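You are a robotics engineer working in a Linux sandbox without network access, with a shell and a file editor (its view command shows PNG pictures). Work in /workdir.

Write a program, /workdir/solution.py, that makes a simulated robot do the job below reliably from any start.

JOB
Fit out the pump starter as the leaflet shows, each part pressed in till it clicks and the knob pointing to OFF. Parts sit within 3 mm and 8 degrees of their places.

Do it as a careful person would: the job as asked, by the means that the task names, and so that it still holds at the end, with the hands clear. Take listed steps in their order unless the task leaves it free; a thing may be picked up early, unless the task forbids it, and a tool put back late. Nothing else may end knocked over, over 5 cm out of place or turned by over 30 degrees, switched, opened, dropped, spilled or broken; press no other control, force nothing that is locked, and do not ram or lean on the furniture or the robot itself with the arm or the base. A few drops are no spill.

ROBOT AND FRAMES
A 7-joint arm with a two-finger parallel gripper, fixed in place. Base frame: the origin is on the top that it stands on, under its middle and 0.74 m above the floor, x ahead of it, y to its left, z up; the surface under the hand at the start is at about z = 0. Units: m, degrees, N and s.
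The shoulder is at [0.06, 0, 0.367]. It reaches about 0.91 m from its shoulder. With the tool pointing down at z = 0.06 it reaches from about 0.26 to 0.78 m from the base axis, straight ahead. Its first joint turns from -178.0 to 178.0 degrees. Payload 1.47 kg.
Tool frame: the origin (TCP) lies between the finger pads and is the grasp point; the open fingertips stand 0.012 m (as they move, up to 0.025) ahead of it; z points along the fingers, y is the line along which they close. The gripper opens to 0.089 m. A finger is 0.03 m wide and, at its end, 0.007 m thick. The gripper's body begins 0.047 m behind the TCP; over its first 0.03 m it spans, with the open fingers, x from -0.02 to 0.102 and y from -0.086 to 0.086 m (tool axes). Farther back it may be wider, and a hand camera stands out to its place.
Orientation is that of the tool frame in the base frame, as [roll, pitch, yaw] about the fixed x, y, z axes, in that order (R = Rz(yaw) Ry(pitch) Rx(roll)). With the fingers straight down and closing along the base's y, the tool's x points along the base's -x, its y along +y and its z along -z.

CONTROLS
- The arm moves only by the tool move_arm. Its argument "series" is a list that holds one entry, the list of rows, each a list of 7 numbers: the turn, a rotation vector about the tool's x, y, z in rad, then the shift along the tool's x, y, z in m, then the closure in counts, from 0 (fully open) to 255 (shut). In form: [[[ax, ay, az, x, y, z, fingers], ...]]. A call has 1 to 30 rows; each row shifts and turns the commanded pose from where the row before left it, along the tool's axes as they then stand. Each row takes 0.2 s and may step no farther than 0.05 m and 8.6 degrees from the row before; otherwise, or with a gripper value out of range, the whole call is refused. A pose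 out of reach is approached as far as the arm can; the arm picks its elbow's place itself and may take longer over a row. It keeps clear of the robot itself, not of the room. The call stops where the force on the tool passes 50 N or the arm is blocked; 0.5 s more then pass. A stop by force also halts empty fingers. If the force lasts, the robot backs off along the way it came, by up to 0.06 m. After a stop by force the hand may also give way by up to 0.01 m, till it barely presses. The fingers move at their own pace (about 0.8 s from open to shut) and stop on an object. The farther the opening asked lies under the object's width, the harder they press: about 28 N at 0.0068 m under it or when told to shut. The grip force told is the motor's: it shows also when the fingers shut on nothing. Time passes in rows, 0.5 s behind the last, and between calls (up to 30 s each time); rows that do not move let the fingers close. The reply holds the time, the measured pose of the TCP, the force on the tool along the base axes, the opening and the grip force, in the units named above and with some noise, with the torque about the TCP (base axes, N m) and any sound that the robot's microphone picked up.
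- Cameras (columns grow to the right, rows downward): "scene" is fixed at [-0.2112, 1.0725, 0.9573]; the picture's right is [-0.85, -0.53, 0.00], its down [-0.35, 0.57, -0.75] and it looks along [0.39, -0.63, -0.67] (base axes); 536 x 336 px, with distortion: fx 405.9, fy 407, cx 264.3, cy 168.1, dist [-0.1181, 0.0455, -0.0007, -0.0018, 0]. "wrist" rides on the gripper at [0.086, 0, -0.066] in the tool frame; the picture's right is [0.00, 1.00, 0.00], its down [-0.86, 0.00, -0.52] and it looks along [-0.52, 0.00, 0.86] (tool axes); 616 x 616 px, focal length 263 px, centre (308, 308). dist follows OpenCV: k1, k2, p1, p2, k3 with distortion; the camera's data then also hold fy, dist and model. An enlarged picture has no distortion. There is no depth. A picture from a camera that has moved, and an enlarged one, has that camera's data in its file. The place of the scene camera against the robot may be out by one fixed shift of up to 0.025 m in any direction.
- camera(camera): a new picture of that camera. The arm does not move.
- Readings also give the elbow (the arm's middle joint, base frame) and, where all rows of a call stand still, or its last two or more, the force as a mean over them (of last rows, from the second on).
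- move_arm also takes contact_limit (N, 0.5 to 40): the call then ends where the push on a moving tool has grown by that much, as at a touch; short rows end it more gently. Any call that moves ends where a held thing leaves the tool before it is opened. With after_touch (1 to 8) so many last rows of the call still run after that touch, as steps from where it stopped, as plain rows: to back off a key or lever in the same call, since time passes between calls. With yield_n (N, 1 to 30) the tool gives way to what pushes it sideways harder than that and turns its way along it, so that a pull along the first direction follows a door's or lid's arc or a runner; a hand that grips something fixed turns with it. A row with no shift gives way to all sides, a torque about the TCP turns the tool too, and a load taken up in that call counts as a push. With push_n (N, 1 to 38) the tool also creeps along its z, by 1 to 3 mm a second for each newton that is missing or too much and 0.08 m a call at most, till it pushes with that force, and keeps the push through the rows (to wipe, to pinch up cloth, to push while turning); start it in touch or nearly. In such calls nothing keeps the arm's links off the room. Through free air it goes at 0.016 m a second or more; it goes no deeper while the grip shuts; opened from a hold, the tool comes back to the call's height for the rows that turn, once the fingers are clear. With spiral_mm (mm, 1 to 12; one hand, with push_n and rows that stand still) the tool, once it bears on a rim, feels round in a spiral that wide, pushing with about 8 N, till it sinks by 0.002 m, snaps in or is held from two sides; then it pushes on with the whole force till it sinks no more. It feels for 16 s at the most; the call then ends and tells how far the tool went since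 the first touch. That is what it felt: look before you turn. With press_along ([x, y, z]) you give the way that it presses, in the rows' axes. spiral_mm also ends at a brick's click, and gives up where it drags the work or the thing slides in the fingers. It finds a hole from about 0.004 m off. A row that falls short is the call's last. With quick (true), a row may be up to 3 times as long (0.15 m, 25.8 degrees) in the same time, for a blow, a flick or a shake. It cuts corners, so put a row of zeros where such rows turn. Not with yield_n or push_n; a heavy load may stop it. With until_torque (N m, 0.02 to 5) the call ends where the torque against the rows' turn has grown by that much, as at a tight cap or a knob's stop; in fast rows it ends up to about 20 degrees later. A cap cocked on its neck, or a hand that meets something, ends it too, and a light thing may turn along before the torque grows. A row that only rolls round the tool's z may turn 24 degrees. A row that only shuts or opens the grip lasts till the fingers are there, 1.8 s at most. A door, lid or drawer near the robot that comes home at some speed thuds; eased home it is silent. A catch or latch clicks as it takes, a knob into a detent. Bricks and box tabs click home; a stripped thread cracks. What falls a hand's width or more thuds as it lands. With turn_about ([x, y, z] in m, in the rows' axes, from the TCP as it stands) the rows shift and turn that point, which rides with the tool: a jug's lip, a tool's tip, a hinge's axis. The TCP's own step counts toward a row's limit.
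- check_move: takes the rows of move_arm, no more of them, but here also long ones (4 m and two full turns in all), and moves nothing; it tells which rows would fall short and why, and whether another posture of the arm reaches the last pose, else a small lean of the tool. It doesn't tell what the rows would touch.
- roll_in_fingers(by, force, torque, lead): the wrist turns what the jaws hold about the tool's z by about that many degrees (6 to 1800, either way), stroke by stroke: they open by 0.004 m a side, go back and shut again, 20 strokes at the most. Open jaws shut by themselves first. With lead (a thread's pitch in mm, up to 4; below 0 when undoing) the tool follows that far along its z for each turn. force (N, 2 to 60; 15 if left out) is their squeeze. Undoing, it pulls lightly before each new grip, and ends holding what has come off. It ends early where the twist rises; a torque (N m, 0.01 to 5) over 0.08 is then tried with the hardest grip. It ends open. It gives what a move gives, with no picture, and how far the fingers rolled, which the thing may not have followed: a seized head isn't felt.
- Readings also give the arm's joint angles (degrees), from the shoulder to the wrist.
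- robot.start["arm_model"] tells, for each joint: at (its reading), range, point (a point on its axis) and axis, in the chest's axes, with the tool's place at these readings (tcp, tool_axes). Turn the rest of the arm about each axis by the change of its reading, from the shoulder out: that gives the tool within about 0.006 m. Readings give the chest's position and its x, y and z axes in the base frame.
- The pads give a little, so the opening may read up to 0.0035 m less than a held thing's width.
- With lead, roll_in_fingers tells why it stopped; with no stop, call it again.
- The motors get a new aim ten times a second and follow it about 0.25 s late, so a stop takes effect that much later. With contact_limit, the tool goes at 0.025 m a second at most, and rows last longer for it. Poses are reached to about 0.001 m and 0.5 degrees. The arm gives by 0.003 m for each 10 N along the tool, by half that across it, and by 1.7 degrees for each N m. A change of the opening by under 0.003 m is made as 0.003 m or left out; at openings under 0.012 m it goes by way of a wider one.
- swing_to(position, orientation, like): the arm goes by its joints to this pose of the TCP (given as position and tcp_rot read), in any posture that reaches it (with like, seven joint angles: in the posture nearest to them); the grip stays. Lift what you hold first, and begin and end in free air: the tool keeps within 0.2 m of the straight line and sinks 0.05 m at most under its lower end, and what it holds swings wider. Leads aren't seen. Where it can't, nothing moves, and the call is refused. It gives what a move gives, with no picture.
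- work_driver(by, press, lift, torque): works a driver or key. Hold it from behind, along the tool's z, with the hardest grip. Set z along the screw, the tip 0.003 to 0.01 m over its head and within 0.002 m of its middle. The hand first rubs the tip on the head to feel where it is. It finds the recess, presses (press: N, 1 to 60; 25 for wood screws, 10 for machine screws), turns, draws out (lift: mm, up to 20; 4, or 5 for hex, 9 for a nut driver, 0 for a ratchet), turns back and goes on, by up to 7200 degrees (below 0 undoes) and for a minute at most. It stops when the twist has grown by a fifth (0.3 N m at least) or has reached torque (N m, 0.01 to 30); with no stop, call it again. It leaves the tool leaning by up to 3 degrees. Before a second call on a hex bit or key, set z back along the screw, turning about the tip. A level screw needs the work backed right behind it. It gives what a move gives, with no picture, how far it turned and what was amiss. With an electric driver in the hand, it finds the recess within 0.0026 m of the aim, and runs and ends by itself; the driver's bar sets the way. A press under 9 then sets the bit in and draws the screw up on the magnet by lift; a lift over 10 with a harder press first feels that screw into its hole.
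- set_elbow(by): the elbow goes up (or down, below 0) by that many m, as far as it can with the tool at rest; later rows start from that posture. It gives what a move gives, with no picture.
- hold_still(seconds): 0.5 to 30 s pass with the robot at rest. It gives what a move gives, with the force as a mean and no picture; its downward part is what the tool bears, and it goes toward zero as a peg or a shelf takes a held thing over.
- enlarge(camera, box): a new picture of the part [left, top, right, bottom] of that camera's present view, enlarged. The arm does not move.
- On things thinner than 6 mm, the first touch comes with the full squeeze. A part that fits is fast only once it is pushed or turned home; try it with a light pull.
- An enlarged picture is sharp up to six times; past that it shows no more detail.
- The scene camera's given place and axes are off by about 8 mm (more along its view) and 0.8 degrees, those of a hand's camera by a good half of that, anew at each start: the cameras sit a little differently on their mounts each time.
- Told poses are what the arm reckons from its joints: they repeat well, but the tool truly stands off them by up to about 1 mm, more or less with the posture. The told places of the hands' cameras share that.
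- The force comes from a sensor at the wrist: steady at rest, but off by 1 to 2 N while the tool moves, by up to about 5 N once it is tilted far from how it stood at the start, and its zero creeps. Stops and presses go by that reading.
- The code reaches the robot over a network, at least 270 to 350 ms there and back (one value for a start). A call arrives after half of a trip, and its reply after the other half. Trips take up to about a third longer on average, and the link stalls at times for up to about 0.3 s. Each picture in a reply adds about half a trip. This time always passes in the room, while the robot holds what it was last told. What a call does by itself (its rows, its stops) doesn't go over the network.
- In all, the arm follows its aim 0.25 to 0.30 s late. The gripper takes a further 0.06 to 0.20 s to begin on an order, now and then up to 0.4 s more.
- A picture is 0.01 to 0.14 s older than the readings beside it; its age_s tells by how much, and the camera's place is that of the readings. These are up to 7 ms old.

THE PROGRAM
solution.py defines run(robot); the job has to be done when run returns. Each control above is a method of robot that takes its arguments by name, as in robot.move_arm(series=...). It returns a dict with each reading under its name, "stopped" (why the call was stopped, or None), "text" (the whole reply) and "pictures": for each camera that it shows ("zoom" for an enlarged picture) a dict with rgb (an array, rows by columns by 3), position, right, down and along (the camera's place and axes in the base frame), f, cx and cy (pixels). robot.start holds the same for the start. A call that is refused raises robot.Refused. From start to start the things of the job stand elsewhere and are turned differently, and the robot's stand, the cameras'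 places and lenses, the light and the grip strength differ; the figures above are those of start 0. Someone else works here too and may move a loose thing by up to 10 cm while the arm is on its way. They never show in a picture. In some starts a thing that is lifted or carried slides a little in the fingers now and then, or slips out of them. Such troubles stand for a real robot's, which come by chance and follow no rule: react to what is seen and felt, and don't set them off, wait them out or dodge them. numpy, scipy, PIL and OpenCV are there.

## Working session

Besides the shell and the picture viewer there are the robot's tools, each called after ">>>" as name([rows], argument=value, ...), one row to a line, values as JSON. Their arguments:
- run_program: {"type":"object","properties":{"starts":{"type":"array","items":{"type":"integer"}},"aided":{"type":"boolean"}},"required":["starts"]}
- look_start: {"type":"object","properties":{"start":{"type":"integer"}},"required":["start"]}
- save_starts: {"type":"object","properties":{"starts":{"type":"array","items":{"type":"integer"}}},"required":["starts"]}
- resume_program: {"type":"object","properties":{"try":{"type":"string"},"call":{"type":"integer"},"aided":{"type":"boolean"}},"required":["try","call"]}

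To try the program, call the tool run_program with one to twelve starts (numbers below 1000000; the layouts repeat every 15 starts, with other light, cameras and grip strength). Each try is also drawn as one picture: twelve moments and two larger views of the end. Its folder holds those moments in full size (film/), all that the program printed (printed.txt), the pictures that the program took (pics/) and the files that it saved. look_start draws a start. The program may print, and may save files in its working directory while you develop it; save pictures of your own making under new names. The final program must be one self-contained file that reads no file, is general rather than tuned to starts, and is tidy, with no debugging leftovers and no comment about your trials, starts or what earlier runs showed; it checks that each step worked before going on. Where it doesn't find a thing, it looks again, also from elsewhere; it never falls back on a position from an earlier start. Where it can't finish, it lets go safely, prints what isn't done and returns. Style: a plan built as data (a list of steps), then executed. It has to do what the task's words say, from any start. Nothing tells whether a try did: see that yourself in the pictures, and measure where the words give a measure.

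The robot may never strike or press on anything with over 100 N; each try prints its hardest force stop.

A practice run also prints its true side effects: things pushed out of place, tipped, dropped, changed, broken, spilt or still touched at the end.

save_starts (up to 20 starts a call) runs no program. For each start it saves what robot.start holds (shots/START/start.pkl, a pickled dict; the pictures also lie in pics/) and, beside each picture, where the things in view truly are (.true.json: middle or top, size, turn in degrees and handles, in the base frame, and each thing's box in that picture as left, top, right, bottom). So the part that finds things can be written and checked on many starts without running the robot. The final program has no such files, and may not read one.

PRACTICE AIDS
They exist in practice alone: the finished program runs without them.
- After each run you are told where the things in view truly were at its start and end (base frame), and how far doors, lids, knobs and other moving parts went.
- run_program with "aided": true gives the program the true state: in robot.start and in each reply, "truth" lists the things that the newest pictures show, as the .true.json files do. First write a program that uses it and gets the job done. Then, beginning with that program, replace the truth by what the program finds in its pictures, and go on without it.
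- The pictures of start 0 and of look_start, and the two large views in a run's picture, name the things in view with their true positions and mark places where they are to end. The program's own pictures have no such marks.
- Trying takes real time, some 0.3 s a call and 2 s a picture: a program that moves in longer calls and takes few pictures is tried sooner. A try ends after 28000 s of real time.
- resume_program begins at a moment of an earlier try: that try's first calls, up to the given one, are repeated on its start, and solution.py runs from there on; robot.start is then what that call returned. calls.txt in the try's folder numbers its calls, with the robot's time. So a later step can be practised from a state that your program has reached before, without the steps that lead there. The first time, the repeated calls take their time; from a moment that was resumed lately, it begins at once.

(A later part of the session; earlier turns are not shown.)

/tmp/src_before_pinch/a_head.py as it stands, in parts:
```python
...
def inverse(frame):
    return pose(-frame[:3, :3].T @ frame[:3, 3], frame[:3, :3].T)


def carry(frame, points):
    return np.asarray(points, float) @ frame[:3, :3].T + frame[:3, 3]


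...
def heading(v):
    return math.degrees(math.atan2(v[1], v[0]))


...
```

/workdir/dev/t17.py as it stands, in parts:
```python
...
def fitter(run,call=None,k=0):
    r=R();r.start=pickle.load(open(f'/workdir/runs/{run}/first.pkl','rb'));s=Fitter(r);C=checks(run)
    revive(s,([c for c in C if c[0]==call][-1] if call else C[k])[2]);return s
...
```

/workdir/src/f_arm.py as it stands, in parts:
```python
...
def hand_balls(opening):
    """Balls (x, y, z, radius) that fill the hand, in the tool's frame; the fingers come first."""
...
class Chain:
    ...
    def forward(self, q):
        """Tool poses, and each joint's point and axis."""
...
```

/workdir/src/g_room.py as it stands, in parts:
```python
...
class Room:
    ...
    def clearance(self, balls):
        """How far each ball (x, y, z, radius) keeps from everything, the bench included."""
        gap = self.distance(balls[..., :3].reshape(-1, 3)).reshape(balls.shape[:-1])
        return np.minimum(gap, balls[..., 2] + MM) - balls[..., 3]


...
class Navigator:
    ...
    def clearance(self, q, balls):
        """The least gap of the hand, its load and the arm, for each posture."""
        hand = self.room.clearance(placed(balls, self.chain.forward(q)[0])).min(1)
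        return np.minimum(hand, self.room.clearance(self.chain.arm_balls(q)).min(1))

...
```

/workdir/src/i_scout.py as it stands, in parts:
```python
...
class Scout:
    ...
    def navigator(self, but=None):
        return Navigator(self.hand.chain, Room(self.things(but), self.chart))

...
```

```bash
cd /workdir; cat src/f_arm.py; cat dev/L.py; cat dev/t17.py; cat dev/fv.py
```

```text
# ---------------------------------------------------------------------------------------------
# The arm's geometry
# ---------------------------------------------------------------------------------------------

DOWN = np.diag([-1.0, 1, -1])
SHOULDER = np.array([0.06, 0, 0.367])
OPENINGS = np.array([0, 8.1, 16, 26, 36.7, 46.8, 67.5, 88.8]) * MM
CLOSURES = [255, 230, 210, 180, 150, 120, 60, 0]
TIP_LEADS = np.array([24.6, 25, 25.2, 25.1, 24.5, 23.4, 19.2, 12]) * MM
PAD_HALF, PAD_LENGTH, TIP_THICKNESS = 15 * MM, 42 * MM, 7 * MM


def tip_lead(opening):
    """How far the fingertips stand ahead of the TCP."""
    return float(np.interp(opening, OPENINGS, TIP_LEADS))


def finger_shape(opening):
    side, tip = opening / MM / 2, tip_lead(opening) / MM
    sections = ((tip, 0, 7), (tip - 22, 0, 11), (tip - 42, 0, 18), (tip - 60, 0, 22))
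    return Shape([Solid([(x, s * (side + y), z) for z, *ys in sections for y in ys for x in (-15, 15)])
                  for s in (-1, 1)] + [block((44, 2 * side + 90), (-70, tip - 56))])


def hand_balls(opening):
    """Balls (x, y, z, radius) that fill the hand, in the tool's frame; the fingers come first."""
    side, tip = opening / MM / 2, tip_lead(opening) / MM
    balls = [(x * (15 - r), s * (side + r), tip - back, r)
             for back, r, across in ((2.5, 3.5, 5), (9, 4, 4), (17, 5, 3), (27, 6, 3), (38, 8, 2))
             for x in np.linspace(-1, 1, across) for s in (-1, 1)]
    swing = math.asin((side - 9) / 55) + math.radians(27)
    finger, pivot = np.array([side + 10, tip - 53, 14]), np.array([35, -91, 12])
    knuckle = pivot + [45 * math.sin(swing), 45 * math.cos(swing), 0]
    linkage = (finger, (finger + knuckle) / 2, knuckle, (knuckle + pivot) / 2)
    balls += [(0, s * y, z, r) for s in (-1, 1) for y, z, r in linkage]
    balls += [(0, y, -68, 23) for y in (-32, 0, 32)] + [(0, y, -97, 32) for y in (-24, 24)]
    balls += [(0, y, -128, 38) for y in (-16, 16)] + [(-38, y, z, 20) for y in (-14, 14) for z in (-100, -120)]
    balls += [(86, 0, -66, 21), (68, 0, -88, 10), (52, 0, -104, 10), (0, 0, -165, 52), (0, 0, -205, 48)]
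    return np.array(balls) * MM


FINGER_BALLS = 34


class Chain:
    """Forward and inverse kinematics, for many postures at a time."""

    def __init__(self, start):
        model, chest = start["arm_model"], np.array(start["chest position"])
        self.zero = np.radians(model["at"])
        self.points = np.array(model["point"]) + chest
        self.axes = np.array([unit(np.array(a)) for a in model["axis"]])
        self.tool = reply_pose(start)
        low, high = (np.array(model["range"]) + [4, -4]).T
        self.low = np.radians(np.maximum(low, [-180, -60, -70, 12, -180, -180, -180]))
        self.high = np.radians(np.minimum(high, [180, 180, 70, 180, 180, 180, 180]))
        self.skews = np.array([np.cross(np.eye(3), a) for a in self.axes])

    def forward(self, q):
        """Tool poses, and each joint's point and axis."""
        n = len(q)
        rot, place = np.tile(np.eye(3), (n, 1, 1)), np.zeros((n, 3))
        points, axes = np.empty((n, 7, 3)), np.empty((n, 7, 3))
        for j, skew in enumerate(self.skews):
            points[:, j], axes[:, j] = rot @ self.points[j] + place, rot @ self.axes[j]
            a = (q[:, j] - self.zero[j])[:, None, None]
            rot = rot @ (np.eye(3) + np.sin(a) * skew + (1 - np.cos(a)) * (skew @ skew))
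            place = points[:, j] - rot @ self.points[j]
        tools = np.tile(np.eye(4), (n, 1, 1))
        tools[:, :3, :3], tools[:, :3, 3] = rot @ self.tool[:3, :3], rot @ self.tool[:3, 3] + place
        return tools, points, axes

    def seeds(self, goals):
        """Elbow-up postures near the goals, with the last joint turned to suit."""
        wrist = goals[:, :3, 3] - 0.2 * goals[:, :3, 2] - SHOULDER
        far = np.hypot(wrist[:, 0], wrist[:, 1])
        q = np.zeros((len(goals), 7))
        q[:, 0] = np.arctan2(wrist[:, 1], wrist[:, 0])
        q[:, 1] = np.interp(far, [0.2, 0.5, 0.7], [0.1, 0.6, 1.2])
        q[:, 3] = np.interp(far, [0.2, 0.5, 0.7], [2.5, 1.8, 0.9])
        q[:, 5] = np.pi - q[:, 1] - q[:, 3]
        tools = self.forward(q)[0]
        rest = tools[:, :3, :3].transpose(0, 2, 1) @ goals[:, :3, :3]
        q[:, 6] = np.arctan2(rest[:, 1, 0] - rest[:, 0, 1], rest[:, 0, 0] + rest[:, 1, 1])
        return q

    def solve(self, goals, q=None, rounds=40):
        """Postures for the goals, with the elbow kept up, and whether each reaches its goal."""
        goals = np.asarray(goals)
        q = np.clip(self.seeds(goals) if q is None else np.broadcast_to(q, (len(goals), 7)), self.low, self.high)
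        for k in range(rounds + 1):
            tools, points, axes = self.forward(q)
            twist = Rotation.from_matrix(goals[:, :3, :3] @ tools[:, :3, :3].transpose(0, 2, 1)).as_rotvec()
            miss = np.c_[goals[:, :3, 3] - tools[:, :3, 3], 0.25 * twist]
            if k == rounds:
                return q, np.linalg.norm(miss, axis=1) < 0.7 * MM
            slopes = np.concatenate([np.cross(axes, tools[:, None, :3, 3] - points), 0.25 * axes], 2)
            wish = np.zeros_like(q)
            if k < rounds - 8:
                wish[:, 2], wish[:, 4] = -0.4 * q[:, 2], -0.05 * q[:, 4]
            for _ in range(2):
                rest = miss - (wish[:, None] @ slopes)[:, 0]
                normal = slopes.transpose(0, 2, 1) @ slopes + 2e-4 * np.eye(6)
                step = wish + (slopes @ np.linalg.solve(normal, rest[..., None]))[..., 0]
                slopes = slopes * np.where(step > 0, q < self.high, q > self.low)[..., None]
            step *= 0.35 / np.maximum(np.abs(step).max(1, keepdims=True), 0.35)
            q = np.clip(q + step, self.low, self.high)

    def arm_balls(self, q):
        """Balls along the forearm and the wrist."""
        tools, points, _ = self.forward(q)
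        elbow, wrist, last = points[:, 3], points[:, 5], points[:, 6]
        parts = [(elbow + t * (wrist - elbow), 0.075) for t in (0, 0.25, 0.5, 0.75, 1)]
        parts += [(last - 0.097 * tools[:, :3, 2], 0.058)]
        return np.stack([np.c_[p, np.full(len(q), r)] for p, r in parts], 1)


def reply_pose(reply):
    return pose(reply["position"], Rotation.from_euler("xyz", reply["tcp_rot"], degrees=True).as_matrix())


def tool_axes(closing, lean, up=Z):
    """The tool closing along a level axis; a lean above 0 (degrees) raises the camera."""
    return turn(closing, lean) @ np.column_stack([np.cross(closing, -up), closing, -up])


import glob,json,pickle,sys,time
from PIL import Image
for _f in sorted(glob.glob('/workdir/src/[a-z]_*.py')): exec(compile(open(_f).read(),_f,'exec'))
np.set_printoptions(precision=2,suppress=True,linewidth=170)
def loadpic(f):
    j=json.load(open(f[:-4]+'.json')); j['rgb']=np.array(Image.open(f).convert('RGB')); return j
def overlay(view,items,img=None,col=(0,255,255),up=1):
    img=cv2.resize(view.rgb,None,fx=up,fy=up,interpolation=cv2.INTER_CUBIC) if img is None else img
    for shape,frame in items:
        sc=view.scale_at(carry(frame,shape.middle))
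        pts,_=shape.contour(carry(inverse(frame),view.eye),3/sc/up)
        w=carry(frame,pts); w=w[~view.screened(w)]
        for u,v in (view.project(w)+0.5)*up-0.5:
            if 0<=u<img.shape[1]-1 and 0<=v<img.shape[0]-1: img[int(round(v)),int(round(u))]=col
    return img
def sheet(ims,cols,out='/tmp/a.png',size=None):
    if size: ims=[cv2.resize(i,(size,size*i.shape[0]//i.shape[1]),interpolation=cv2.INTER_AREA) for i in ims]
    h=max(i.shape[0] for i in ims);w=max(i.shape[1] for i in ims)
    W=np.zeros((h*((len(ims)+cols-1)//cols),w*cols,3),np.uint8)
    for k,i in enumerate(ims): W[k//cols*h:k//cols*h+i.shape[0],k%cols*w:k%cols*w+i.shape[1]]=i
    Image.fromarray(W).save(out)
def fit_dims(make,p0,views,frames,leeway=None,reaches=(2,1.2,0.7,0.5),sig=3.0):
    """offline: fit shape parameters (mm); frames: one per group of views"""
    p=np.array(p0,float);frames=list(frames)
    for reach in np.array(reaches)*MM:
      for rep in range(2):
        S=make(p)
        if leeway is not None: frames=[fit_edges(S,f,vs,leeway,[reach/MM]).frame for f,vs in zip(frames,views)]
        Sd=[make(p+0.02*e) for e in np.eye(len(p))]
        rows=[];rhs=[]
        for g,(f,vs) in enumerate(zip(frames,views)):
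          for v in vs:
            m=EdgeMatch(v,S,f,reach)
            if len(m.points)<5: continue
            ways,trust=m.misses(f,reach*0.4);eye=carry(inverse(f),v.eye)
            def segs(S): return np.concatenate([s.outline(eye) for s in S.solids if s.outlined]+[e for e,fa in S.lines])
            def sd(S):
                E=v.project(carry(f,segs(S)));a=E[:,0];d=E[:,1]-E[:,0];q=m.pixels[:,None]-a
                t=np.clip((q*d).sum(2)/np.maximum((d*d).sum(1),1e-9),0,1);r=q-t[...,None]*d
                k=(r*r).sum(2).argmin(1);return -(r[np.arange(len(k)),k]*m.normals).sum(1)/m.scale
            J=np.array([sd(s)/0.02 for s in Sd]).T
            JP=np.zeros((len(J),6*len(frames)))
            if leeway is not None: JP[:,6*g:6*g+6]=m.slopes(f)[0]*leeway
            w=np.sqrt(trust)/EDGE_NOISE;rows.append(np.c_[J,JP]*w[:,None]);rhs.append(ways*w)
        A=np.vstack(rows);b=np.concatenate(rhs);n=A.shape[1]
        pr=np.r_[np.ones(len(p))/np.array(sig)**2,np.ones(n-len(p))]
        N=A.T@A+np.diag(pr)
        x=np.linalg.solve(N,A.T@b+pr*np.r_[np.array(p0)-p,np.zeros(n-len(p))]);p+=x[:len(p)]
        if leeway is not None: frames=[nudged(f,x[len(p)+6*g:len(p)+6*g+6]*leeway) for g,f in enumerate(frames)]
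    return p,frames,np.sqrt(np.diag(np.linalg.inv(N)))[:len(p)]
def undistorted(p):
    K=np.array([[p['f'],0,p['cx']-.5],[0,p.get('fy',p['f']),p['cy']-.5],[0,0,1]]);K2=K.copy();K2[1,1]=p['f']
    q=dict(p);q['rgb']=cv2.undistort(p['rgb'],K,np.array(p['dist'],float),None,K2);return q
def start(i): return pickle.load(open(f'/workdir/shots/{i}/start.pkl','rb'))
def truth(i):
    d={}
    for c in ('scene','wrist'):
        for t in json.load(open(f'/workdir/shots/{i}/pics/000_{c}.true.json'))['things']: d[(t['name'],tuple(t['centre']))]=t
    return list(d.values())
from L import *
class R: pass
exec(open('trace.py').read().split("def revive")[1].split("def resumed")[0].join(["def revive",""]))
def checks(run): return pickle.load(open(f'/workdir/runs/{run}/check.pkl','rb'))
def fitter(run,call=None,k=0):
    r=R();r.start=pickle.load(open(f'/workdir/runs/{run}/first.pkl','rb'));s=Fitter(r);C=checks(run)
    revive(s,([c for c in C if c[0]==call][-1] if call else C[k])[2]);return s
def lean(T): return '%.0f'%math.degrees(math.asin(np.clip(T[2,0],-1,1)))
def simulate(s,verbose=True):
    line=[]
    for p in s.parts:
        if p.frame is None: line.append(p.name[:6]+' MISSING');p.frame=s.starter@p.seat;continue
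        out=[];t0=time.time()
        for k in range(5):
            try:
                m=s.planner(p).next_move()
                if not m: out.append('NONE');break
                r1=s.navigator().route(s.hand.posture,m.grip.pick.posture,hand_balls(m.grip.pick.opening))
                r2=s.navigator(p).route(m.grip.pick.posture,m.place.posture,np.vstack([hand_balls(m.grip.width),load_balls(p.kind.shape,m.grip.hold)]))
            except Setback as e: out.append('FAIL '+str(e));break
            sk=gap_between(m.grip.pick.tool@m.grip.hold,m.grip.source)[1]
            out.append((f"S{lean(m.place.tool)}w{m.grip.width*1e3:.0f}" if m.to_seat else 'a' if m.target[2,:3]@p.frame[2,:3]>.7 else 't')+('k%.0f'%sk if sk>1 else '')+(f'(c{m.cost:.1f})' if m.cost>4 else ''))
            p.frame=m.target;s.hand.posture=m.place.posture
            if m.to_seat: p.fitted=True;break
        else: out.append('LOOP')
        p.frame=s.starter@p.seat
        try: pr=s.planner(p).press_reach();out+=['P'+lean(pr.tool)] if abs(float(lean(pr.tool)))>1 else []
        except Setback: out.append('NOPRESS')
        line.append(','.join(out)+('[%.0fs]'%(time.time()-t0) if time.time()-t0>12 else ''))
    return ' | '.join(line)
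if __name__=='__main__':
    for pat in sys.argv[1:]:
      for d in sorted(glob.glob(f'/workdir/runs/{pat}*')):
        run=d.split('/')[-1];print(run[4:],simulate(fitter(run)),flush=True)
from L import *
def fits(run): return pickle.load(open(f'/workdir/runs/{run}/fits.pkl','rb'))
def fview(d):
    rgb=cv2.imdecode(d['jpg'],1)
    return View(dict(rgb=rgb,f=d['f'],cx=d['centre'][0]+.5,cy=d['centre'][1]+.5,position=d['frame'][:3,3],right=d['frame'][:3,0],down=d['frame'][:3,1],along=d['frame'][:3,2]))
def fshape(d): return STARTER if d['tag']=='starter' else leaflet_parts()[d['part']].kind.shape
def draw(d,size=400,exp=True):
    v=fview(d);img=overlay(v,[(fshape(d),d['fit'])])
    if exp: img=overlay(v,[(fshape(d),d['expected'])],img,(255,0,255))
    img=cv2.resize(img,(size,size),interpolation=cv2.INTER_AREA)
    cv2.putText(img,f"{d['tag']} {d['call']} {d['agreement']:.2f}",(3,14),0,0.5,(255,255,0));return img
if __name__=='__main__':
    F=fits(sys.argv[1]);calls=[int(c) for c in sys.argv[2:]]
    ims=[draw(d,size=500 if len(calls)<=6 else 380) for c in calls for d in F if d['call']==c]
    sheet(ims,3 if len(ims)<=6 else 4)
```

```bash
cd /workdir/runs/031_start72; ls; head -3 trace.txt; grep -n "" trace.txt | tail -42 | cut -c1-260; sed -n '425,445p' calls.txt | cut -c1-330
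```

```text
calls.txt
check.pkl
film
film.png
first.pkl
fits.pkl
pics
printed.txt
solution.py
stray.pkl
trace.txt
   #13 POSTURE [-15.  -0.  -0. 148.  14.  25. -47.] [-3.5, -0.7, -12.2, 147.9, 13.5, 24.9, -47.1]
offset [ 1.28  0.09 -0.17] mount [0.53 -2.59 -4.63 -0.08 0.48 0.03] starter [453.22  -0.74  -0.  ] -135.0  []
== knob call 82
46:  starter #262 a0.80 s0.55 [0.05 0.09 -0.06 -0.01 -0.01 -0.05]
47:  press #263 from [0.01 0.30 10.90 -0.05 0.09 0.12]
48:     8.6:1 8.4:9 -> none [-0.09 0.60 8.40 -0.05 0.09 0.12] F [ 0.2 -0.3  0.6]
49:   #267 t427 move_arm the tool went since the first touch: [-0.0009, 0.0003, -0.0076] / stopped in row 5: it sank and bears again, or is held from two sides; the commanded pose is now the measured one F [-0.2, 0.3, 1.9]
50:  press #268 from [-0.49 1.10 1.80 -0.19 -0.61 0.04]
51:     0.8:4 0.7:12(5) -> none [-0.19 1.10 1.20 -0.19 -0.47 0.06] F [-2.5  0.1 -0.9]
52:  inspect #272 a0.97 s0.76 [0.24 0.37 1.57 0.08 0.01 -0.08]
53:  inspect #275 a0.96 s1.00 [-0.11 0.73 0.80 -0.57 -0.18 6.74]
54:  LOSE knob #279 [ 0.37 -0.04  0.08]
55:  CHANGE #302
56:   #340 POSTURE [ -7.   1.  -0. 102.  -1.  72.  28.] [-22.6, 0.9, 15.5, 101.8, -0.8, 71.8, 28.5]
57:   #359 POSTURE [ -5.   0.  22. 150.   2.  68.  24.] [10.0, 0.3, 7.5, 149.7, 2.1, 67.8, 24.2]
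58:  TUMBLED #368 a0.00 s0.38 share0.09 up [ 0.54  0.6  -0.59] at [0.11 0.03 0.01] 2s
59:   #375 POSTURE [-77.   0.  -0. 139. -15.  38.  75.] [-62.7, -0.1, -13.9, 138.8, -14.8, 37.6, 75.2]
60:  TUMBLED #390 a0.26 s1.00 share-0.20 up [0.02 0.95 0.3 ] at [ 0.08 -0.47  0.01] 2s
61:  TUMBLED #410 a0.20 s1.00 share-0.24 up [ 0.21 -0.96 -0.2 ] at [ 0.08 -0.52  0.01] 2s
62:  TUMBLED #427 a0.42 s1.00 share0.17 up [ 0.8  -0.13 -0.58] at [0.95 0.12 0.01] 10s
63:   #438 t725 swing_to stopped: the force on the tool passed its limit at 88 N (the readings are from after the stop); the commanded pose is now the measured one F [3.5, 1.3, 0.8]
64:   #438 POSTURE [-95.  37.   0.  99. -11.  51. -23.] [-98.9, 40.3, 1.4, 91.8, 2.2, 51.5, -51.9]
65:  SETBACK #438 again the arm stopped on its way (the force on the tool passed its limit at 88 N (the readings are from after the stop); the commanded pose is now the measured one)
66:   #439 t727 swing_to stopped: the force on the tool passed its limit at 50 N (the readings are from after the stop); the commanded pose is now the measured one F [-0.2, -1.2, -0.4]
67:   #439 POSTURE [-98.  26.   0.  99.   3.  59. -52.] [-98.9, 40.0, 1.0, 91.1, 4.1, 53.0, -53.3]
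68:  SETBACK #439 again the arm stopped on its way (the force on the tool passed its limit at 50 N (the readings are from after the stop); the commanded pose is now the measured one)
69:  CHANGE #459 [ 49.13 121.61 101.13] [ 97.2 123.   87.6] [-37.   119.36  98.29]
70:  TUMBLED #459 a0.35 s0.98 share0.05 up [-0.67  0.63  0.4 ] at [ 0.5  -0.12  0.1 ] 6s
71:  TUMBLED #459 a0.28 s1.00 share0.13 up [-0.44  0.68 -0.58] at [ 0.47 -0.16  0.09] 2s
72:  TUMBLED #459 a0.58 s1.00 share0.06 up [ 0.14 -0.32  0.94] at [ 0.56 -0.06  0.1 ] 7s
73: move #470 bench 11>12 w26 skew34 c5.6 from [-0.08  0.45] to [0.24 0.27]
74:  LOSE knob #478 [-0.08  0.45  0.  ]
75:  confirm #478 a0.00 s0.62 [0.00 0.00 0.00 0.00 0.00 0.00]
76:  SETBACK #478 again it is not where it was
77:   #487 POSTURE [  22.   -2.    1.  134.   12.   51. -105.] [37.9, -2.1, -15.5, 133.5, 11.3, 50.4, -105.1]
78:   #488 POSTURE [ -14.    0.    0.  134.   12.   51. -122.] [17.8, 0.1, -32.2, 133.4, 12.1, 51.3, -122.4]
79:  CHANGE #503 [ 49.26 121.37 101.11] [ 97.2 123.   87.6] [-33.36 119.18 100.91]
80:  TUMBLED #503 a0.30 s1.00 share0.03 up [-0.69  0.68  0.26] at [ 0.5  -0.12  0.1 ] 6s
81:  TUMBLED #503 a0.32 s1.00 share0.17 up [ 0.4  -0.68  0.62] at [ 0.47 -0.16  0.09] 7s
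82:  TUMBLED #503 a0.56 s1.00 share0.24 up [-0.06  0.97 -0.24] at [ 0.56 -0.06  0.1 ] 6s
83: move #503 bench 2>-12 w26 skew0 c1.2 from [ 0.59 -0.09] to [ 0.38 -0.23]
84:  LOSE knob #509 [ 0.59 -0.09  0.08]
85:  confirm #509 a0.34 s0.53 [1.73 -1.32 -0.06 0.01 0.03 6.43]
86:  SETBACK #509 again it is not where it was
87:END undone ['again', 'again', 'again', 'again', 'again', 'again', 'take the hand clear'] calls 510 t 897.4
425 695.0 s swing_to
426 696.4 s hold_still
427 696.8 s enlarge
428 706.3 s move_arm
429 708.6 s swing_to
430 710.5 s swing_to
431 713.3 s swing_to
432 716.0 s swing_to
433 718.0 s swing_to
434 719.9 s swing_to
435 721.2 s hold_still
436 721.6 s enlarge
437 723.7 s swing_to
438 725.2 s swing_to
439 726.6 s swing_to
440 728.1 s swing_to
441 729.9 s swing_to
442 731.8 s swing_to
443 732.2 s camera
444 733.7 s move_arm
445 736.1 s swing_to
```

```bash
cd /workdir; cat src/e_find.py
```

```text
# ---------------------------------------------------------------------------------------------
# Finding things by their colours, which are judged against the bench's own
# ---------------------------------------------------------------------------------------------

ON_BENCH = spread([6, 6, 0.7], [0.7, 0.7, 12])
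PAINT_WEIGHTS = {"gold": 2.0, "red": 2.0}
UNSEEN = 0.7  # what a point that is out of view counts for


def ramp(value, low, high):
    return np.clip((value - low) / (high - low), 0, 1)


def log_colour(rgb):
    return np.log(rgb.astype(np.float32) + 8)


def bench_colour(rgb, guess=None):
    """The bench's colour in a picture: near the guess, or else the warmest widespread tint."""
    light = log_colour(cv2.blur(rgb, (3, 3))[::2, ::2]).reshape(-1, 3)
    light = light[(light.mean(1) > math.log(70)) & (light.max(1) < math.log(258))]
    if len(light) < 50:
        return guess
    tint = light - light.mean(1, keepdims=True)
    if guess is None:
        order = np.argsort(tint[:, 0] - tint[:, 2])
        guess = np.median(light[order[int(0.7 * len(order)):int(0.95 * len(order))]], 0)
    colour = guess
    for _ in range(2):
        near = np.linalg.norm(tint - (colour - colour.mean()), axis=1) < 0.05
        if near.mean() < 0.04:
            break
        colour = np.median(light[near], 0)
    return colour


def paint_maps(rgb, bench):
    """For each paint, how much each pixel looks like it (0 to 1)."""
    light = log_colour(rgb) - bench.astype(np.float32)
    rg, gb = light[..., 0] - light[..., 1], light[..., 1] - light[..., 2]
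    warmth, bright = rg + gb, light.mean(-1)
    dull = ramp(np.abs(rg - gb), 0.26, 0.16) * ramp(warmth, -0.65, -0.5)
    grey = dull * ramp(warmth, -0.09, -0.17)
    valid = rgb.any(-1)
    maps = {
        "red": ramp(rg, 0.2, 0.35) * ramp(rg - 1.6 * gb, 0, 0.15),
        "orange": ramp(warmth, 0.13, 0.25) * ramp(rg - 0.2 * gb, -0.03, 0.04) * ramp(rg - 1.6 * gb, 0.15, 0),
        "yellow": ramp(gb, 0.17, 0.3) * ramp(rg - 0.2 * gb, 0.05, -0.03) * ramp(rg, -0.35, -0.22),
        "gold": ramp(gb, 0.12, 0.25) * ramp(rg - 0.45 * gb, 0.05, -0.03) * ramp(rg, -0.35, -0.2),
        "green": ramp(gb - rg, 0.18, 0.34) * ramp(rg, -0.17, -0.28),
        "blue": ramp(gb, -0.22, -0.35) * ramp(warmth, -0.5, -0.65),
        "grey": grey,
        "white": np.maximum(grey * ramp(bright, -0.3, -0.05),
                            dull * ramp(bright - 2 * warmth, 0.4, 0.55) * ramp(bright, 0.1, 0.2)),
        "black": np.maximum(grey * ramp(bright, 0.05, -0.2),
                            dull * ramp(bright + 4 * warmth, -0.9, -1.3) * ramp(bright, -0.4, -0.7)),
        "bench": ramp(np.abs(warmth), 0.17, 0.1) * ramp(np.abs(rg - gb), 0.2, 0.12) * ramp(bright, -1.3, -0.9)
        * ramp(bright, 0.42, 0.3),
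    }
    return {name: (m * valid).astype(np.float32) for name, m in maps.items()}


class Grid:
    """A level raster over the arm's reach; rows run along y, columns along x."""
    CORNER, SIZE = np.array([-0.3, -0.85]), np.array([1.35, 1.7])

    def __init__(self, pitch):
        self.pitch = pitch
        self.shape = tuple((self.SIZE[::-1] / pitch).astype(int))
        self.xy = np.moveaxis(np.indices(self.shape)[::-1], 0, -1) * pitch + self.CORNER

    def cells(self, xy):
        index = np.round((np.asarray(xy)[..., :2] - self.CORNER) / self.pitch).astype(int)
        return np.clip(index[..., 1], 0, self.shape[0] - 1), np.clip(index[..., 0], 0, self.shape[1] - 1)

    def rectify(self, view, z, hidden=()):
        """The view as if all it shows lay at height z; black where it shows nothing of that level."""
        rgb = np.maximum(view.rgb, 1) * (view.silhouettes([*view.screens, *hidden]) == 0)[..., None]
        points = np.dstack([self.xy, np.full(self.shape, z)])
        pixels = view.project(points).astype(np.float32)
        steep = view.eye[2] - z > 0.42 * np.linalg.norm(points - view.eye, axis=2)
        whole = cv2.remap(rgb.any(2).astype(np.float32), pixels, None, cv2.INTER_LINEAR) > 0.99
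        return cv2.remap(rgb, pixels, None, cv2.INTER_LINEAR) * (steep & whole)[..., None]


def best_placement(maps, grid, pattern, headings):
    """Where a pattern of (map, weight, points in mm) matches the maps best: (score, pose)."""
    rows, columns = np.nonzero(sum(maps[name] for name, _, _ in pattern) > 0)
    if not len(rows):
        return 0.0, np.eye(4)
    window = np.s_[rows.min():rows.max() + 1, columns.min():columns.max() + 1]
    height, width = grid.xy[window].shape[:2]
    pad = int(max(np.linalg.norm(points, axis=1).max() for _, _, points in pattern) * MM / grid.pitch) + 2
    padded = {name: np.pad(maps[name][window], pad) for name, _, _ in pattern}
    best = (-np.inf, None)
    for a in headings:
        rot, total = turn(Z, a), np.zeros((height, width), np.float32)
        for name, weight, points in pattern:
            for dx, dy in np.round(np.array(points) @ rot[:2, :2].T * MM / grid.pitch).astype(int) + pad:
                cv2.scaleAdd(padded[name][dy:dy + height, dx:dx + width], weight / len(points), total, total)
        if total.max() > best[0]:
            cell = np.unravel_index(total.argmax(), total.shape)
            best = (float(total.max()), pose([*grid.xy[window][cell], 0], rot))
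    return best


def ring_points(size, count):
    corners = rectangle(size, 0)[:, :2]
    return np.vstack([np.linspace(a, b, count, endpoint=False) for a, b in zip(corners, np.roll(corners, -1, 0))])


def spot_starter(view, bench):
    """The starter's rough pose, from the pattern of its sockets."""
    grid = Grid(3 * MM)
    maps = paint_maps(grid.rectify(view, 0.02), bench)
    maps = {name: cv2.GaussianBlur(m, (0, 0), 1) for name, m in maps.items()}
    pattern = [(paint, 0.2, [np.add(at, d) for d in ((-7, 0), (7, 0), (0, -13), (0, 13))])
               for paint, at in LINKS_AT.items()]
    pattern += [("green", 0.15, ring_points((20, 16), 1) + TRIP_AT),
                ("black", 0.15, [np.add(at, (0, d)) for at, _, _ in CUPS.values() for d in (-14, 14)] + FUSES_AT),
                ("grey", 0.1, ring_points((200, 120), 3))]
    return best_placement(maps, grid, pattern, range(0, 360, 4))


def spot_cover(view, bench, hidden):
    """The cover's rough pose, from its grey frame and handle and its two labels."""
    grid = Grid(2.5 * MM)
    rgb = grid.rectify(view, 0.063, hidden)
    maps = paint_maps(rgb, bench)
    light = log_colour(rgb).mean(2)
    spots = cv2.morphologyEx(light, cv2.MORPH_TOPHAT, np.ones((9, 9))) * (maps["white"] > 0.3)
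    maps["label"] = cv2.dilate(ramp(spots, 0.1, 0.3), np.ones((3, 3)))
    maps["frame"] = cv2.dilate(maps["grey"], np.ones((2, 2)))
    maps = {name: cv2.GaussianBlur(maps[name], (0, 0), 0.8) for name in ("label", "frame", "bench")}
    pattern = [("frame", 0.5, ring_points((234, 144), 6)), ("bench", 0.25, ring_points((256, 166), 4)),
               ("label", 0.25, [np.add(at, (d, 0)) for _, at in (OFF_LABEL, ON_LABEL) for d in (-6, 6)])]
    return best_placement(maps, grid, pattern, range(0, 360, 3))


def spot_leaflet(view, bench, starter):
    """The leaflet's pose behind the starter: its paper begins along a line on the bench."""
    maps = paint_maps(view.rgb, bench)
    seen = view.silhouettes(view.screens) == 0
    paper, wood = (cv2.blur(np.where(seen, maps[name], np.float32(UNSEEN)), (3, 3)) for name in ("white", "bench"))
    foot = np.linspace(-0.2, 0.2, 15)
    inside = [(x, 0.006, 0) for x in foot] + [(x, y, 0) for x in (-0.204, 0.204) for y in (0.03, 0.06, 0.09)]
    outside = [(x, y, 0) for x in (-0.22, 0.22) for y in (0, 0.02, 0.04)]
    inside = np.array(inside) @ LEAFLET_SLOPE.T
    outside = np.vstack([np.array(outside) @ LEAFLET_SLOPE.T, [(x, -0.008, 0) for x in foot]])
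    offsets = np.array([(x, y, 0) for x in np.arange(-0.25, 0.25, 0.005) for y in np.arange(0.08, 0.36, 0.004)])
    places = carry(starter, offsets)
    best = (-np.inf, None)
    for a in np.arange(-30, 30.1, 1.5):
        rot = starter[:3, :3] @ turn(Z, a)
        score = sum(cv2.remap(m, view.project(places[:, None] + points @ rot.T).astype(np.float32), None,
                              cv2.INTER_LINEAR, borderValue=UNSEEN).mean(1) / 2
                    for m, points in ((paper, inside), (wood, outside)))
        if score.max() > best[0]:
            best = (float(score.max()), pose(places[score.argmax()], rot))
    return best


def backdrop(leaflet):
    """The leaflet and the wall behind it, which need not be quite square to it."""
    return [(LEAFLET, leaflet @ pose(rot=LEAFLET_SLOPE))] + [
        (WALL, leaflet @ pose([0, WALL_BEHIND_LEAFLET, 0], turn(Z, a))) for a in (-6, 6)]


def patches_of(kind, maps, grid):
    """The places of the patches of colour that could be a part of this kind, likeliest first."""
    mask = (maps[kind.paint] > 0.5).astype(np.uint8)
    if kind.paint in ("black", "white"):
        mask = cv2.morphologyEx(mask, cv2.MORPH_CLOSE, np.ones((3, 3)))
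        mask = cv2.morphologyEx(mask, cv2.MORPH_OPEN, np.ones((5, 5)))
    _, _, stats, middles = cv2.connectedComponentsWithStats(mask)
    areas = stats[:, cv2.CC_STAT_AREA] * (grid.pitch / MM) ** 2
    lengths = stats[:, 2:4].max(1) * grid.pitch
    good = [k for k in range(1, len(areas))
            if kind.patch[0] < areas[k] < kind.patch[1] and lengths[k] < 3.2 * kind.shape.radius]
    good.sort(key=lambda k: abs(math.log(areas[k] ** 2 / kind.patch[0] / kind.patch[1])))
    return [np.r_[middles[k] * grid.pitch + grid.CORNER, 0.015] for k in good]


def changes(view, earlier, point, half_width):
    """A crop of a view, and how much each of its pixels differs from an earlier view from that place."""
    crop, before = (v.cropped(point, half_width, 1 / MM) for v in (view, earlier))
    shift = log_colour(crop.rgb) - log_colour(before.rgb)
    shift -= np.median(shift, (0, 1))
    light = shift.mean(2, keepdims=True)
    amount = 0.5 * np.abs(light[..., 0]) + 2 * np.linalg.norm(shift - light, axis=2)
    changed = cv2.morphologyEx(ramp(amount, 0.08, 0.2), cv2.MORPH_OPEN, np.ones((3, 3)))
    return crop, cv2.morphologyEx(changed, cv2.MORPH_CLOSE, np.ones((5, 5))) * before.rgb.any(2) * crop.rgb.any(2)


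class PaintMatch:
    """Compares drawings of a shape with the colours round a place, at a pixel to the millimetre.

    The shape stands out against the bench or, given an earlier view, against what that showed.
    """

    def __init__(self, view, shape, point, bench, earlier=None):
        half_width = shape.radius * 1.15 + 0.02
        self.shape, self.crop = shape, view.cropped(point, half_width, 1 / MM)
        maps = paint_maps(self.crop.rgb, bench if earlier else bench_colour(self.crop.rgb, bench))
        self.seen = self.crop.rgb.any(2) & (self.crop.silhouettes(() if earlier else view.screens) == 0)
        self.paints = sorted({s.paint for s in shape.solids})
        self.evidence = []
        for paint in self.paints:
            like = np.maximum(maps[paint], 0.5 * maps["grey"]) if len(self.paints) == 1 else maps[paint]
            weight = 1 if len(self.paints) == 1 or paint == shape.solids[0].paint else PAINT_WEIGHTS.get(paint, 1)
            if earlier:
                evidence = changes(view, earlier, point, half_width)[1] * (like * weight + 0.6) - 0.5
            else:
                evidence = like * (weight + 0.5) - 0.5 - 0.3 * maps["bench"]
            self.evidence.append((evidence * self.seen).astype(np.float32))

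    def draw(self, frame):
        """The pieces are stacked along the shape's z, so they are painted from the far end."""
        eye = carry(inverse(frame), self.crop.eye)[2]
        labels = np.zeros(self.seen.shape, np.uint8)
        for solid in sorted(self.shape.solids, key=lambda s: -np.abs(eye - np.clip(
                eye, s.corners[:, 2].min(), s.corners[:, 2].max()))):
            self.crop.fill(labels, solid, frame, self.paints.index(solid.paint) + 1)
        return labels

    def score(self, frame):
        """The area (mm^2) that agrees less the area that does not, and its share of the drawing."""
        labels = self.draw(frame)
        total = sum(float(e[labels == k + 1].sum()) for k, e in enumerate(self.evidence))
        return total, total / max(((labels > 0) & self.seen).sum(), 1)

    def slide(self, frame):
        """The best score that level shifts of this pose get, and the shifted pose."""
        labels = self.draw(frame)
        x, y, w, h = cv2.boundingRect(labels)
        if not w:
            return -np.inf, frame
        scores = sum(cv2.matchTemplate(e, (labels[y:y + h, x:x + w] == k + 1).astype(np.float32), cv2.TM_CCORR)
                     for k, e in enumerate(self.evidence))
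        _, best, _, corner = cv2.minMaxLoc(scores)
        middle = carry(frame, self.shape.middle)
        moved = self.crop.on_level(self.crop.project(middle) + np.subtract(corner, (x, y)), middle[2])
        return best, shifted(frame, moved - middle)


def resting(shape, rot, xy, level=0.0):
    """The pose in which the shape, turned so, lies on a level with its middle over xy."""
    return pose([*(xy[:2] - (rot @ shape.middle)[:2]), level - (shape.corners @ rot.T)[:, 2].min()], rot)


def afloat(shape, frame):
    """The pose, raised if it has the shape sunk into the bench."""
    return raised(frame, max(-shape.lowest(frame), 0))


def strokes_on(view, frame, rows, normals):
    """How much of a patch of a thing's skin shows, and how much of that is crossed by strokes."""
    world = carry(frame, rows)
    pixels = view.project(world)
    tones = cv2.remap(view.tones, pixels.astype(np.float32), None, cv2.INTER_LINEAR)
    sight = carry(inverse(frame), view.eye) - rows
    shown = ramp((sight * normals).sum(2) / np.linalg.norm(sight, axis=2), 0.3, 1) * view.holds(pixels)
    shown = (shown * ~view.screened(world.reshape(-1, 3)).reshape(shown.shape))[:, 1:-1]
    strokes = ramp(np.linalg.norm(tones[:, 2:] - tones[:, :-2], axis=2), 0.06, 0.2)
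    return np.array([shown.mean(), (shown * strokes).mean()])


def head_up(kind, views, frame):
    """How sure the views make it that a capacitor's pose is not end for end (below 0: it is).

    Its upper half is lettered, its top is plain, and its foot has a ring of contact.
    """
    radius, height = kind.shape.high[0], kind.shape.high[2]
    out = circle(2, 0, sides=120)[:, None]
    side = radius * out + np.multiply.outer(np.arange(0.08 * height, 0.47 * height, 0.4 * MM), Z)
    end = out * np.arange(0.4 * radius, 0.84 * radius, 0.4 * MM)[:, None]
    sure = 0
    for view in views:
        for sign, guess in ((1, frame), (-1, end_for_end(kind, frame))):
            sure += sign * (strokes_on(view, guess, end, -Z) @ [-0.1, 1] - 4 * strokes_on(view, guess, side, out)[1])
    return sure


def end_for_end(kind, frame):
    return frame @ pose([0, 0, kind.shape.high[2]], turn(Y, 180))


def righted(kind, views, fit, doubt=0.0):
    """The Fit the right way round. A can looks much the same end for end, and the knob at any spin, too."""
    ends = fit.frame, end_for_end(kind, fit.frame)
    if kind.lettered and head_up(kind, views, fit.frame) < -doubt:
        return replace(fit, frame=ends[1])
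    if kind.spins and fit.agreement > 0.3:
        guesses = [end @ pose(rot=turn(Z, a)) for end in ends for a in range(0, 360, 6)]
        fits = [fit_edges(kind.shape, g, views, spread(1, [1, 1, 10]), (2, 1), axes=g[:3, :3]) for g in guesses]
        return max([fit, *fits], key=lambda f: f.agreement + 0.05 * (f is fit))
    return fit


def find_part(kind, view, near, bench, level=0.0, leeway=ON_BENCH):
    """The pose of a part that rests near a place: its Fit and the share of colour that agrees."""
    match = PaintMatch(view, kind.shape, near, bench)
    tried = []
    for rest in kind.rests:
        symmetric = kind.shape.round or (len(kind.alike) > 1 and abs(rest[2, 2]) > 0.9)
        headings = [0] if kind.shape.round and abs(rest[2, 2]) > 0.9 else range(0, 180 if symmetric else 360, 10)
        tried += [match.slide(resting(kind.shape, turn(Z, a) @ rest, near, level)) for a in headings]
    tried.sort(key=lambda t: -t[0])
    starts = []
    for score, frame in tried:
        if len(starts) < 5 and score > 0.6 * tried[0][0] and all(gap_between(frame, f)[1] > 25 for f in starts):
            starts.append(frame)
    best = (-np.inf, None, 0.0)
    for frame in starts:
        fit = fit_edges(kind.shape, frame, [view], leeway, (3, 1.5, 0.8))
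        area, share = match.score(fit.frame)
        merit = area * (0.5 + fit.agreement)
        if merit > best[0]:
            best = (merit, fit, share)
    _, fit, share = best
    return fit and righted(kind, [view], fit), share


def spot_changes(views, earlier, starter, bench):
    """The middles of what has newly come to lie on the starter, the plainest first."""
    marks = np.mgrid[-0.17:0.17:0.004, -0.125:0.125:0.004, 0.006:0.12:0.004]
    points, votes = carry(starter, np.moveaxis(marks, 0, -1).reshape(len(marks[0]), -1, 3)), []
    for view, before in zip(views, earlier):
        crop, changed = changes(view, before, starter[:3, 3] + 0.03 * Z, 0.2)
        changed = cv2.GaussianBlur(changed * (1 - paint_maps(crop.rgb, bench)["bench"]), (0, 0), 6)
        votes.append(cv2.remap(changed, crop.project(points).astype(np.float32), None, cv2.INTER_LINEAR))
    score, middles = (np.mean(votes, 0) + np.min(votes, 0)) / 2, []
    while score.max() > 0.25 and len(middles) < 3:
        near = np.linalg.norm(points - points[np.unravel_index(score.argmax(), score.shape)], axis=2) < 0.045
        middles.append(points[near & (score > 0.7 * score.max())].mean(0))
        score[near] = 0
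    return middles


def find_tumbled(kind, views, earlier, middle, bench):
    """A part that lies any way up round that point, from several views: its Fit and share of colour."""
    shape = kind.shape
    matches = [PaintMatch(view, shape, middle, bench, before) for view, before in itertools.zip_longest(views, earlier)]

    def posed(x):
        return pose(x[:3], turn_by(x[3:])) @ pose(-shape.middle)

    def rated(x):
        return sum(match.score(posed(x))[0] for match in matches), x

    turns = Rotation.from_quat(RANDOM.normal(size=(200 if shape.round else 900, 4))).as_rotvec()
    guesses = [rated(np.r_[middle, rotvec]) for rotvec in turns]
    for keep, shift, swing in ((30, 3, 12), (15, 2, 8), (8, 1.5, 5)):
        guesses = sorted(guesses, key=lambda guess: -guess[0])[:keep]
        for _ in range(25):
            guesses = [max(guess, rated(guess[1] + RANDOM.normal(0, 0.6 * spread(shift, swing))), key=lambda g: g[0])
                       for guess in guesses]
    fits = [fit_edges(shape, posed(x), views, spread(5, 15), (3, 2, 1.2, 0.7)) for _, x in guesses]
    fit = max(fits, key=lambda f: sum(match.score(f.frame)[0] for match in matches) * f.agreement)
    if shape.round:
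        fit.frame = fit.frame @ pose(rot=turn(Z, heading(fit.frame[2, :3]) - 90))
    fit = righted(kind, views, fit)
    return fit, np.mean([match.score(fit.frame)[1] for match in matches])


def bar_map(view, bench):
    """For each pixel: the edge there as a vector of its doubled angle, and how clearly it is not bare bench."""
    dx, dy = (cv2.Sobel(view.tones, -1, *order, scale=0.25) for order in ((1, 0), (0, 1)))
    power = (dx ** 2 + dy ** 2).sum(2) + 1e-9
    weight = ramp(np.sqrt(power), 0.03, 0.09) / power
    tinted = (1 - paint_maps(view.rgb, bench)["bench"]) * (1 - 0.5 * view.silhouettes(view.screens))
    return np.dstack([weight * (dy ** 2 - dx ** 2).sum(2), -2 * weight * (dx * dy).sum(2), tinted]).astype(np.float32)


def find_tilted_cover(views, near, bench):
    """The Fit of a cover that rests aslant on something, from the bars of its frame in several views."""
    bars = np.vstack([block((236, 146), (2, 61)).edges, [[[-0.034, 0, 0.08], [0.034, 0, 0.08]]] * 2])
    maps = [bar_map(view, bench) for view in views]

    def posed(x):
        """x holds the place, the height of the lowest corner, and the turns."""
        rots = Rotation.from_euler("xyz", x[:, 3:]).as_matrix()
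        drop = (rots[:, 2] @ COVER.corners.T).min(1)
        return rots, np.c_[x[:, :2], np.abs(x[:, 2]) - drop] - rots[..., 2] * [0.06, 0.06, 0]

    def rate(x, blurred):
        rots, places = posed(x)
        ends = (bars.reshape(-1, 3) @ rots.transpose(0, 2, 1) + places[:, None]).reshape(len(x), -1, 2, 3)
        total = 0
        for view, evidence in zip(views, blurred):
            a, b = np.moveaxis(view.project(ends), 2, 0)
            angle = 2 * np.arctan2((b - a)[..., 1], (b - a)[..., 0])
            pixels = np.linspace(a, b, 9, axis=2, dtype=np.float32)[:, :, 1:-1].reshape(len(x), -1, 2)
            seen = cv2.remap(evidence, pixels, None, cv2.INTER_LINEAR).reshape(*angle.shape, -1, 3).mean(2)
            total += (seen[..., 0] * np.cos(angle) + seen[..., 1] * np.sin(angle) + 0.2 * seen[..., 2]).mean(1)
        return total

    x = RANDOM.normal([*near[:2], 0, 0, 0, 0], spread([60, 60, 20], [12, 12, 180]), (15000, 6))
    for keep, blur in ((600, 10), (150, 5), (30, 2.5)):
        blurred = [cv2.GaussianBlur(m, (0, 0), blur * MM * view.scale_at(near)) for m, view in zip(maps, views)]
        x = x[np.argsort(-rate(x, blurred))[:keep]]
        for _ in range(60):
            tried = x + RANDOM.normal(0, blur * spread(0.5, 0.25), x.shape)
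            x = np.where((rate(tried, blurred) > rate(x, blurred))[:, None], tried, x)
    rots, places = posed(x[np.argsort(-rate(x, blurred))[:3]])
    fits = [fit_edges(COVER, pose(place, rot), views, spread(8, 4), (4, 2, 1)) for rot, place in zip(rots, places)]
    for shake in (0, 2, 2, 2, 1, 0):
        best = max(fits, key=lambda fit: fit.agreement).frame
        guesses = [nudged(best @ pose(rot=half), RANDOM.normal(0, spread(shake, shake)))
                   for half in HALF_TURNS * (1 + shake)]
        fits += [fit_edges(COVER, guess, views, spread(8, 4), (3, 1.5, 0.8)) for guess in guesses]
    return max(fits, key=lambda fit: fit.agreement)
```

```bash
cd /workdir/dev; ls ../runs/031_start72/pics | tail -70 | head -50 | tr '\n' ' '; ls ../runs/031_start72/film; cat > /tmp/x.py <<'E'
from t17 import *
s=fitter('031_start72')
q=np.radians([[-98.9, 40.3, 1.4, 91.8, 2.2, 51.5, -51.9],[-95,37,0,99,-11,51,-23]])
T=s.hand.chain.forward(q)[0];print(T)
print('starter',s.starter[:3,3],heading(s.starter[:3,0]));print('leaflet',s.leaflet[:3,3],heading(s.leaflet[:3,0]))
print(carry(inverse(s.leaflet),T[:,:3,3]))
print(s.navigator().clearance(q,hand_balls(.088)))
E
OMP_NUM_THREADS=1 PYTHONPATH=.:$PYTHONPATH python3 /tmp/x.py
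```

```text
388_wrist.json 388_wrist.png 390_wrist.json 390_wrist.png 391_zoom.json 391_zoom.png 393_wrist.json 393_wrist.png 394_zoom.json 394_zoom.png 402_zoom.json 402_zoom.png 411_zoom.json 411_zoom.png 414_zoom.json 414_zoom.png 424_zoom.json 424_zoom.png 428_zoom.json 428_zoom.png 437_zoom.json 437_zoom.png 444_zoom.json 444_zoom.png 449_zoom.json 449_zoom.png 458_zoom.json 458_zoom.png 467_zoom.json 467_zoom.png 471_zoom.json 471_zoom.png 476_zoom.json 476_zoom.png 486_zoom.json 486_zoom.png 493_wrist.json 493_wrist.png 497_zoom.json 497_zoom.png 500_zoom.json 500_zoom.png 510_zoom.json 510_zoom.png 513_wrist.json 513_wrist.png 515_wrist.json 515_wrist.png 517_wrist.json 517_wrist.png 00_0s.png
01_36s.png
02_70s.png
03_95s.png
04_148s.png
05_206s.png
06_294s.png
07_411s.png
08_576s.png
09_676s.png
10_806s.png
11_898s.png
[[[ 0.68 -0.73  0.05 -0.01]
  [-0.73 -0.68  0.06 -0.59]
  [-0.   -0.08 -1.    0.13]
  [ 0.    0.    0.    1.  ]]

 [[ 0.42 -0.9  -0.14 -0.02]
  [-0.89 -0.44  0.12 -0.55]
  [-0.17  0.07 -0.98  0.12]
  [ 0.    0.    0.    1.  ]]]
starter [ 0.45 -0.   -0.  ] -134.97638292210175
leaflet [ 0.59 -0.09  0.  ] -136.4763829217629
[[ 0.78 -0.05  0.13]
 [ 0.76 -0.08  0.12]]
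[0.05 0.07]
```

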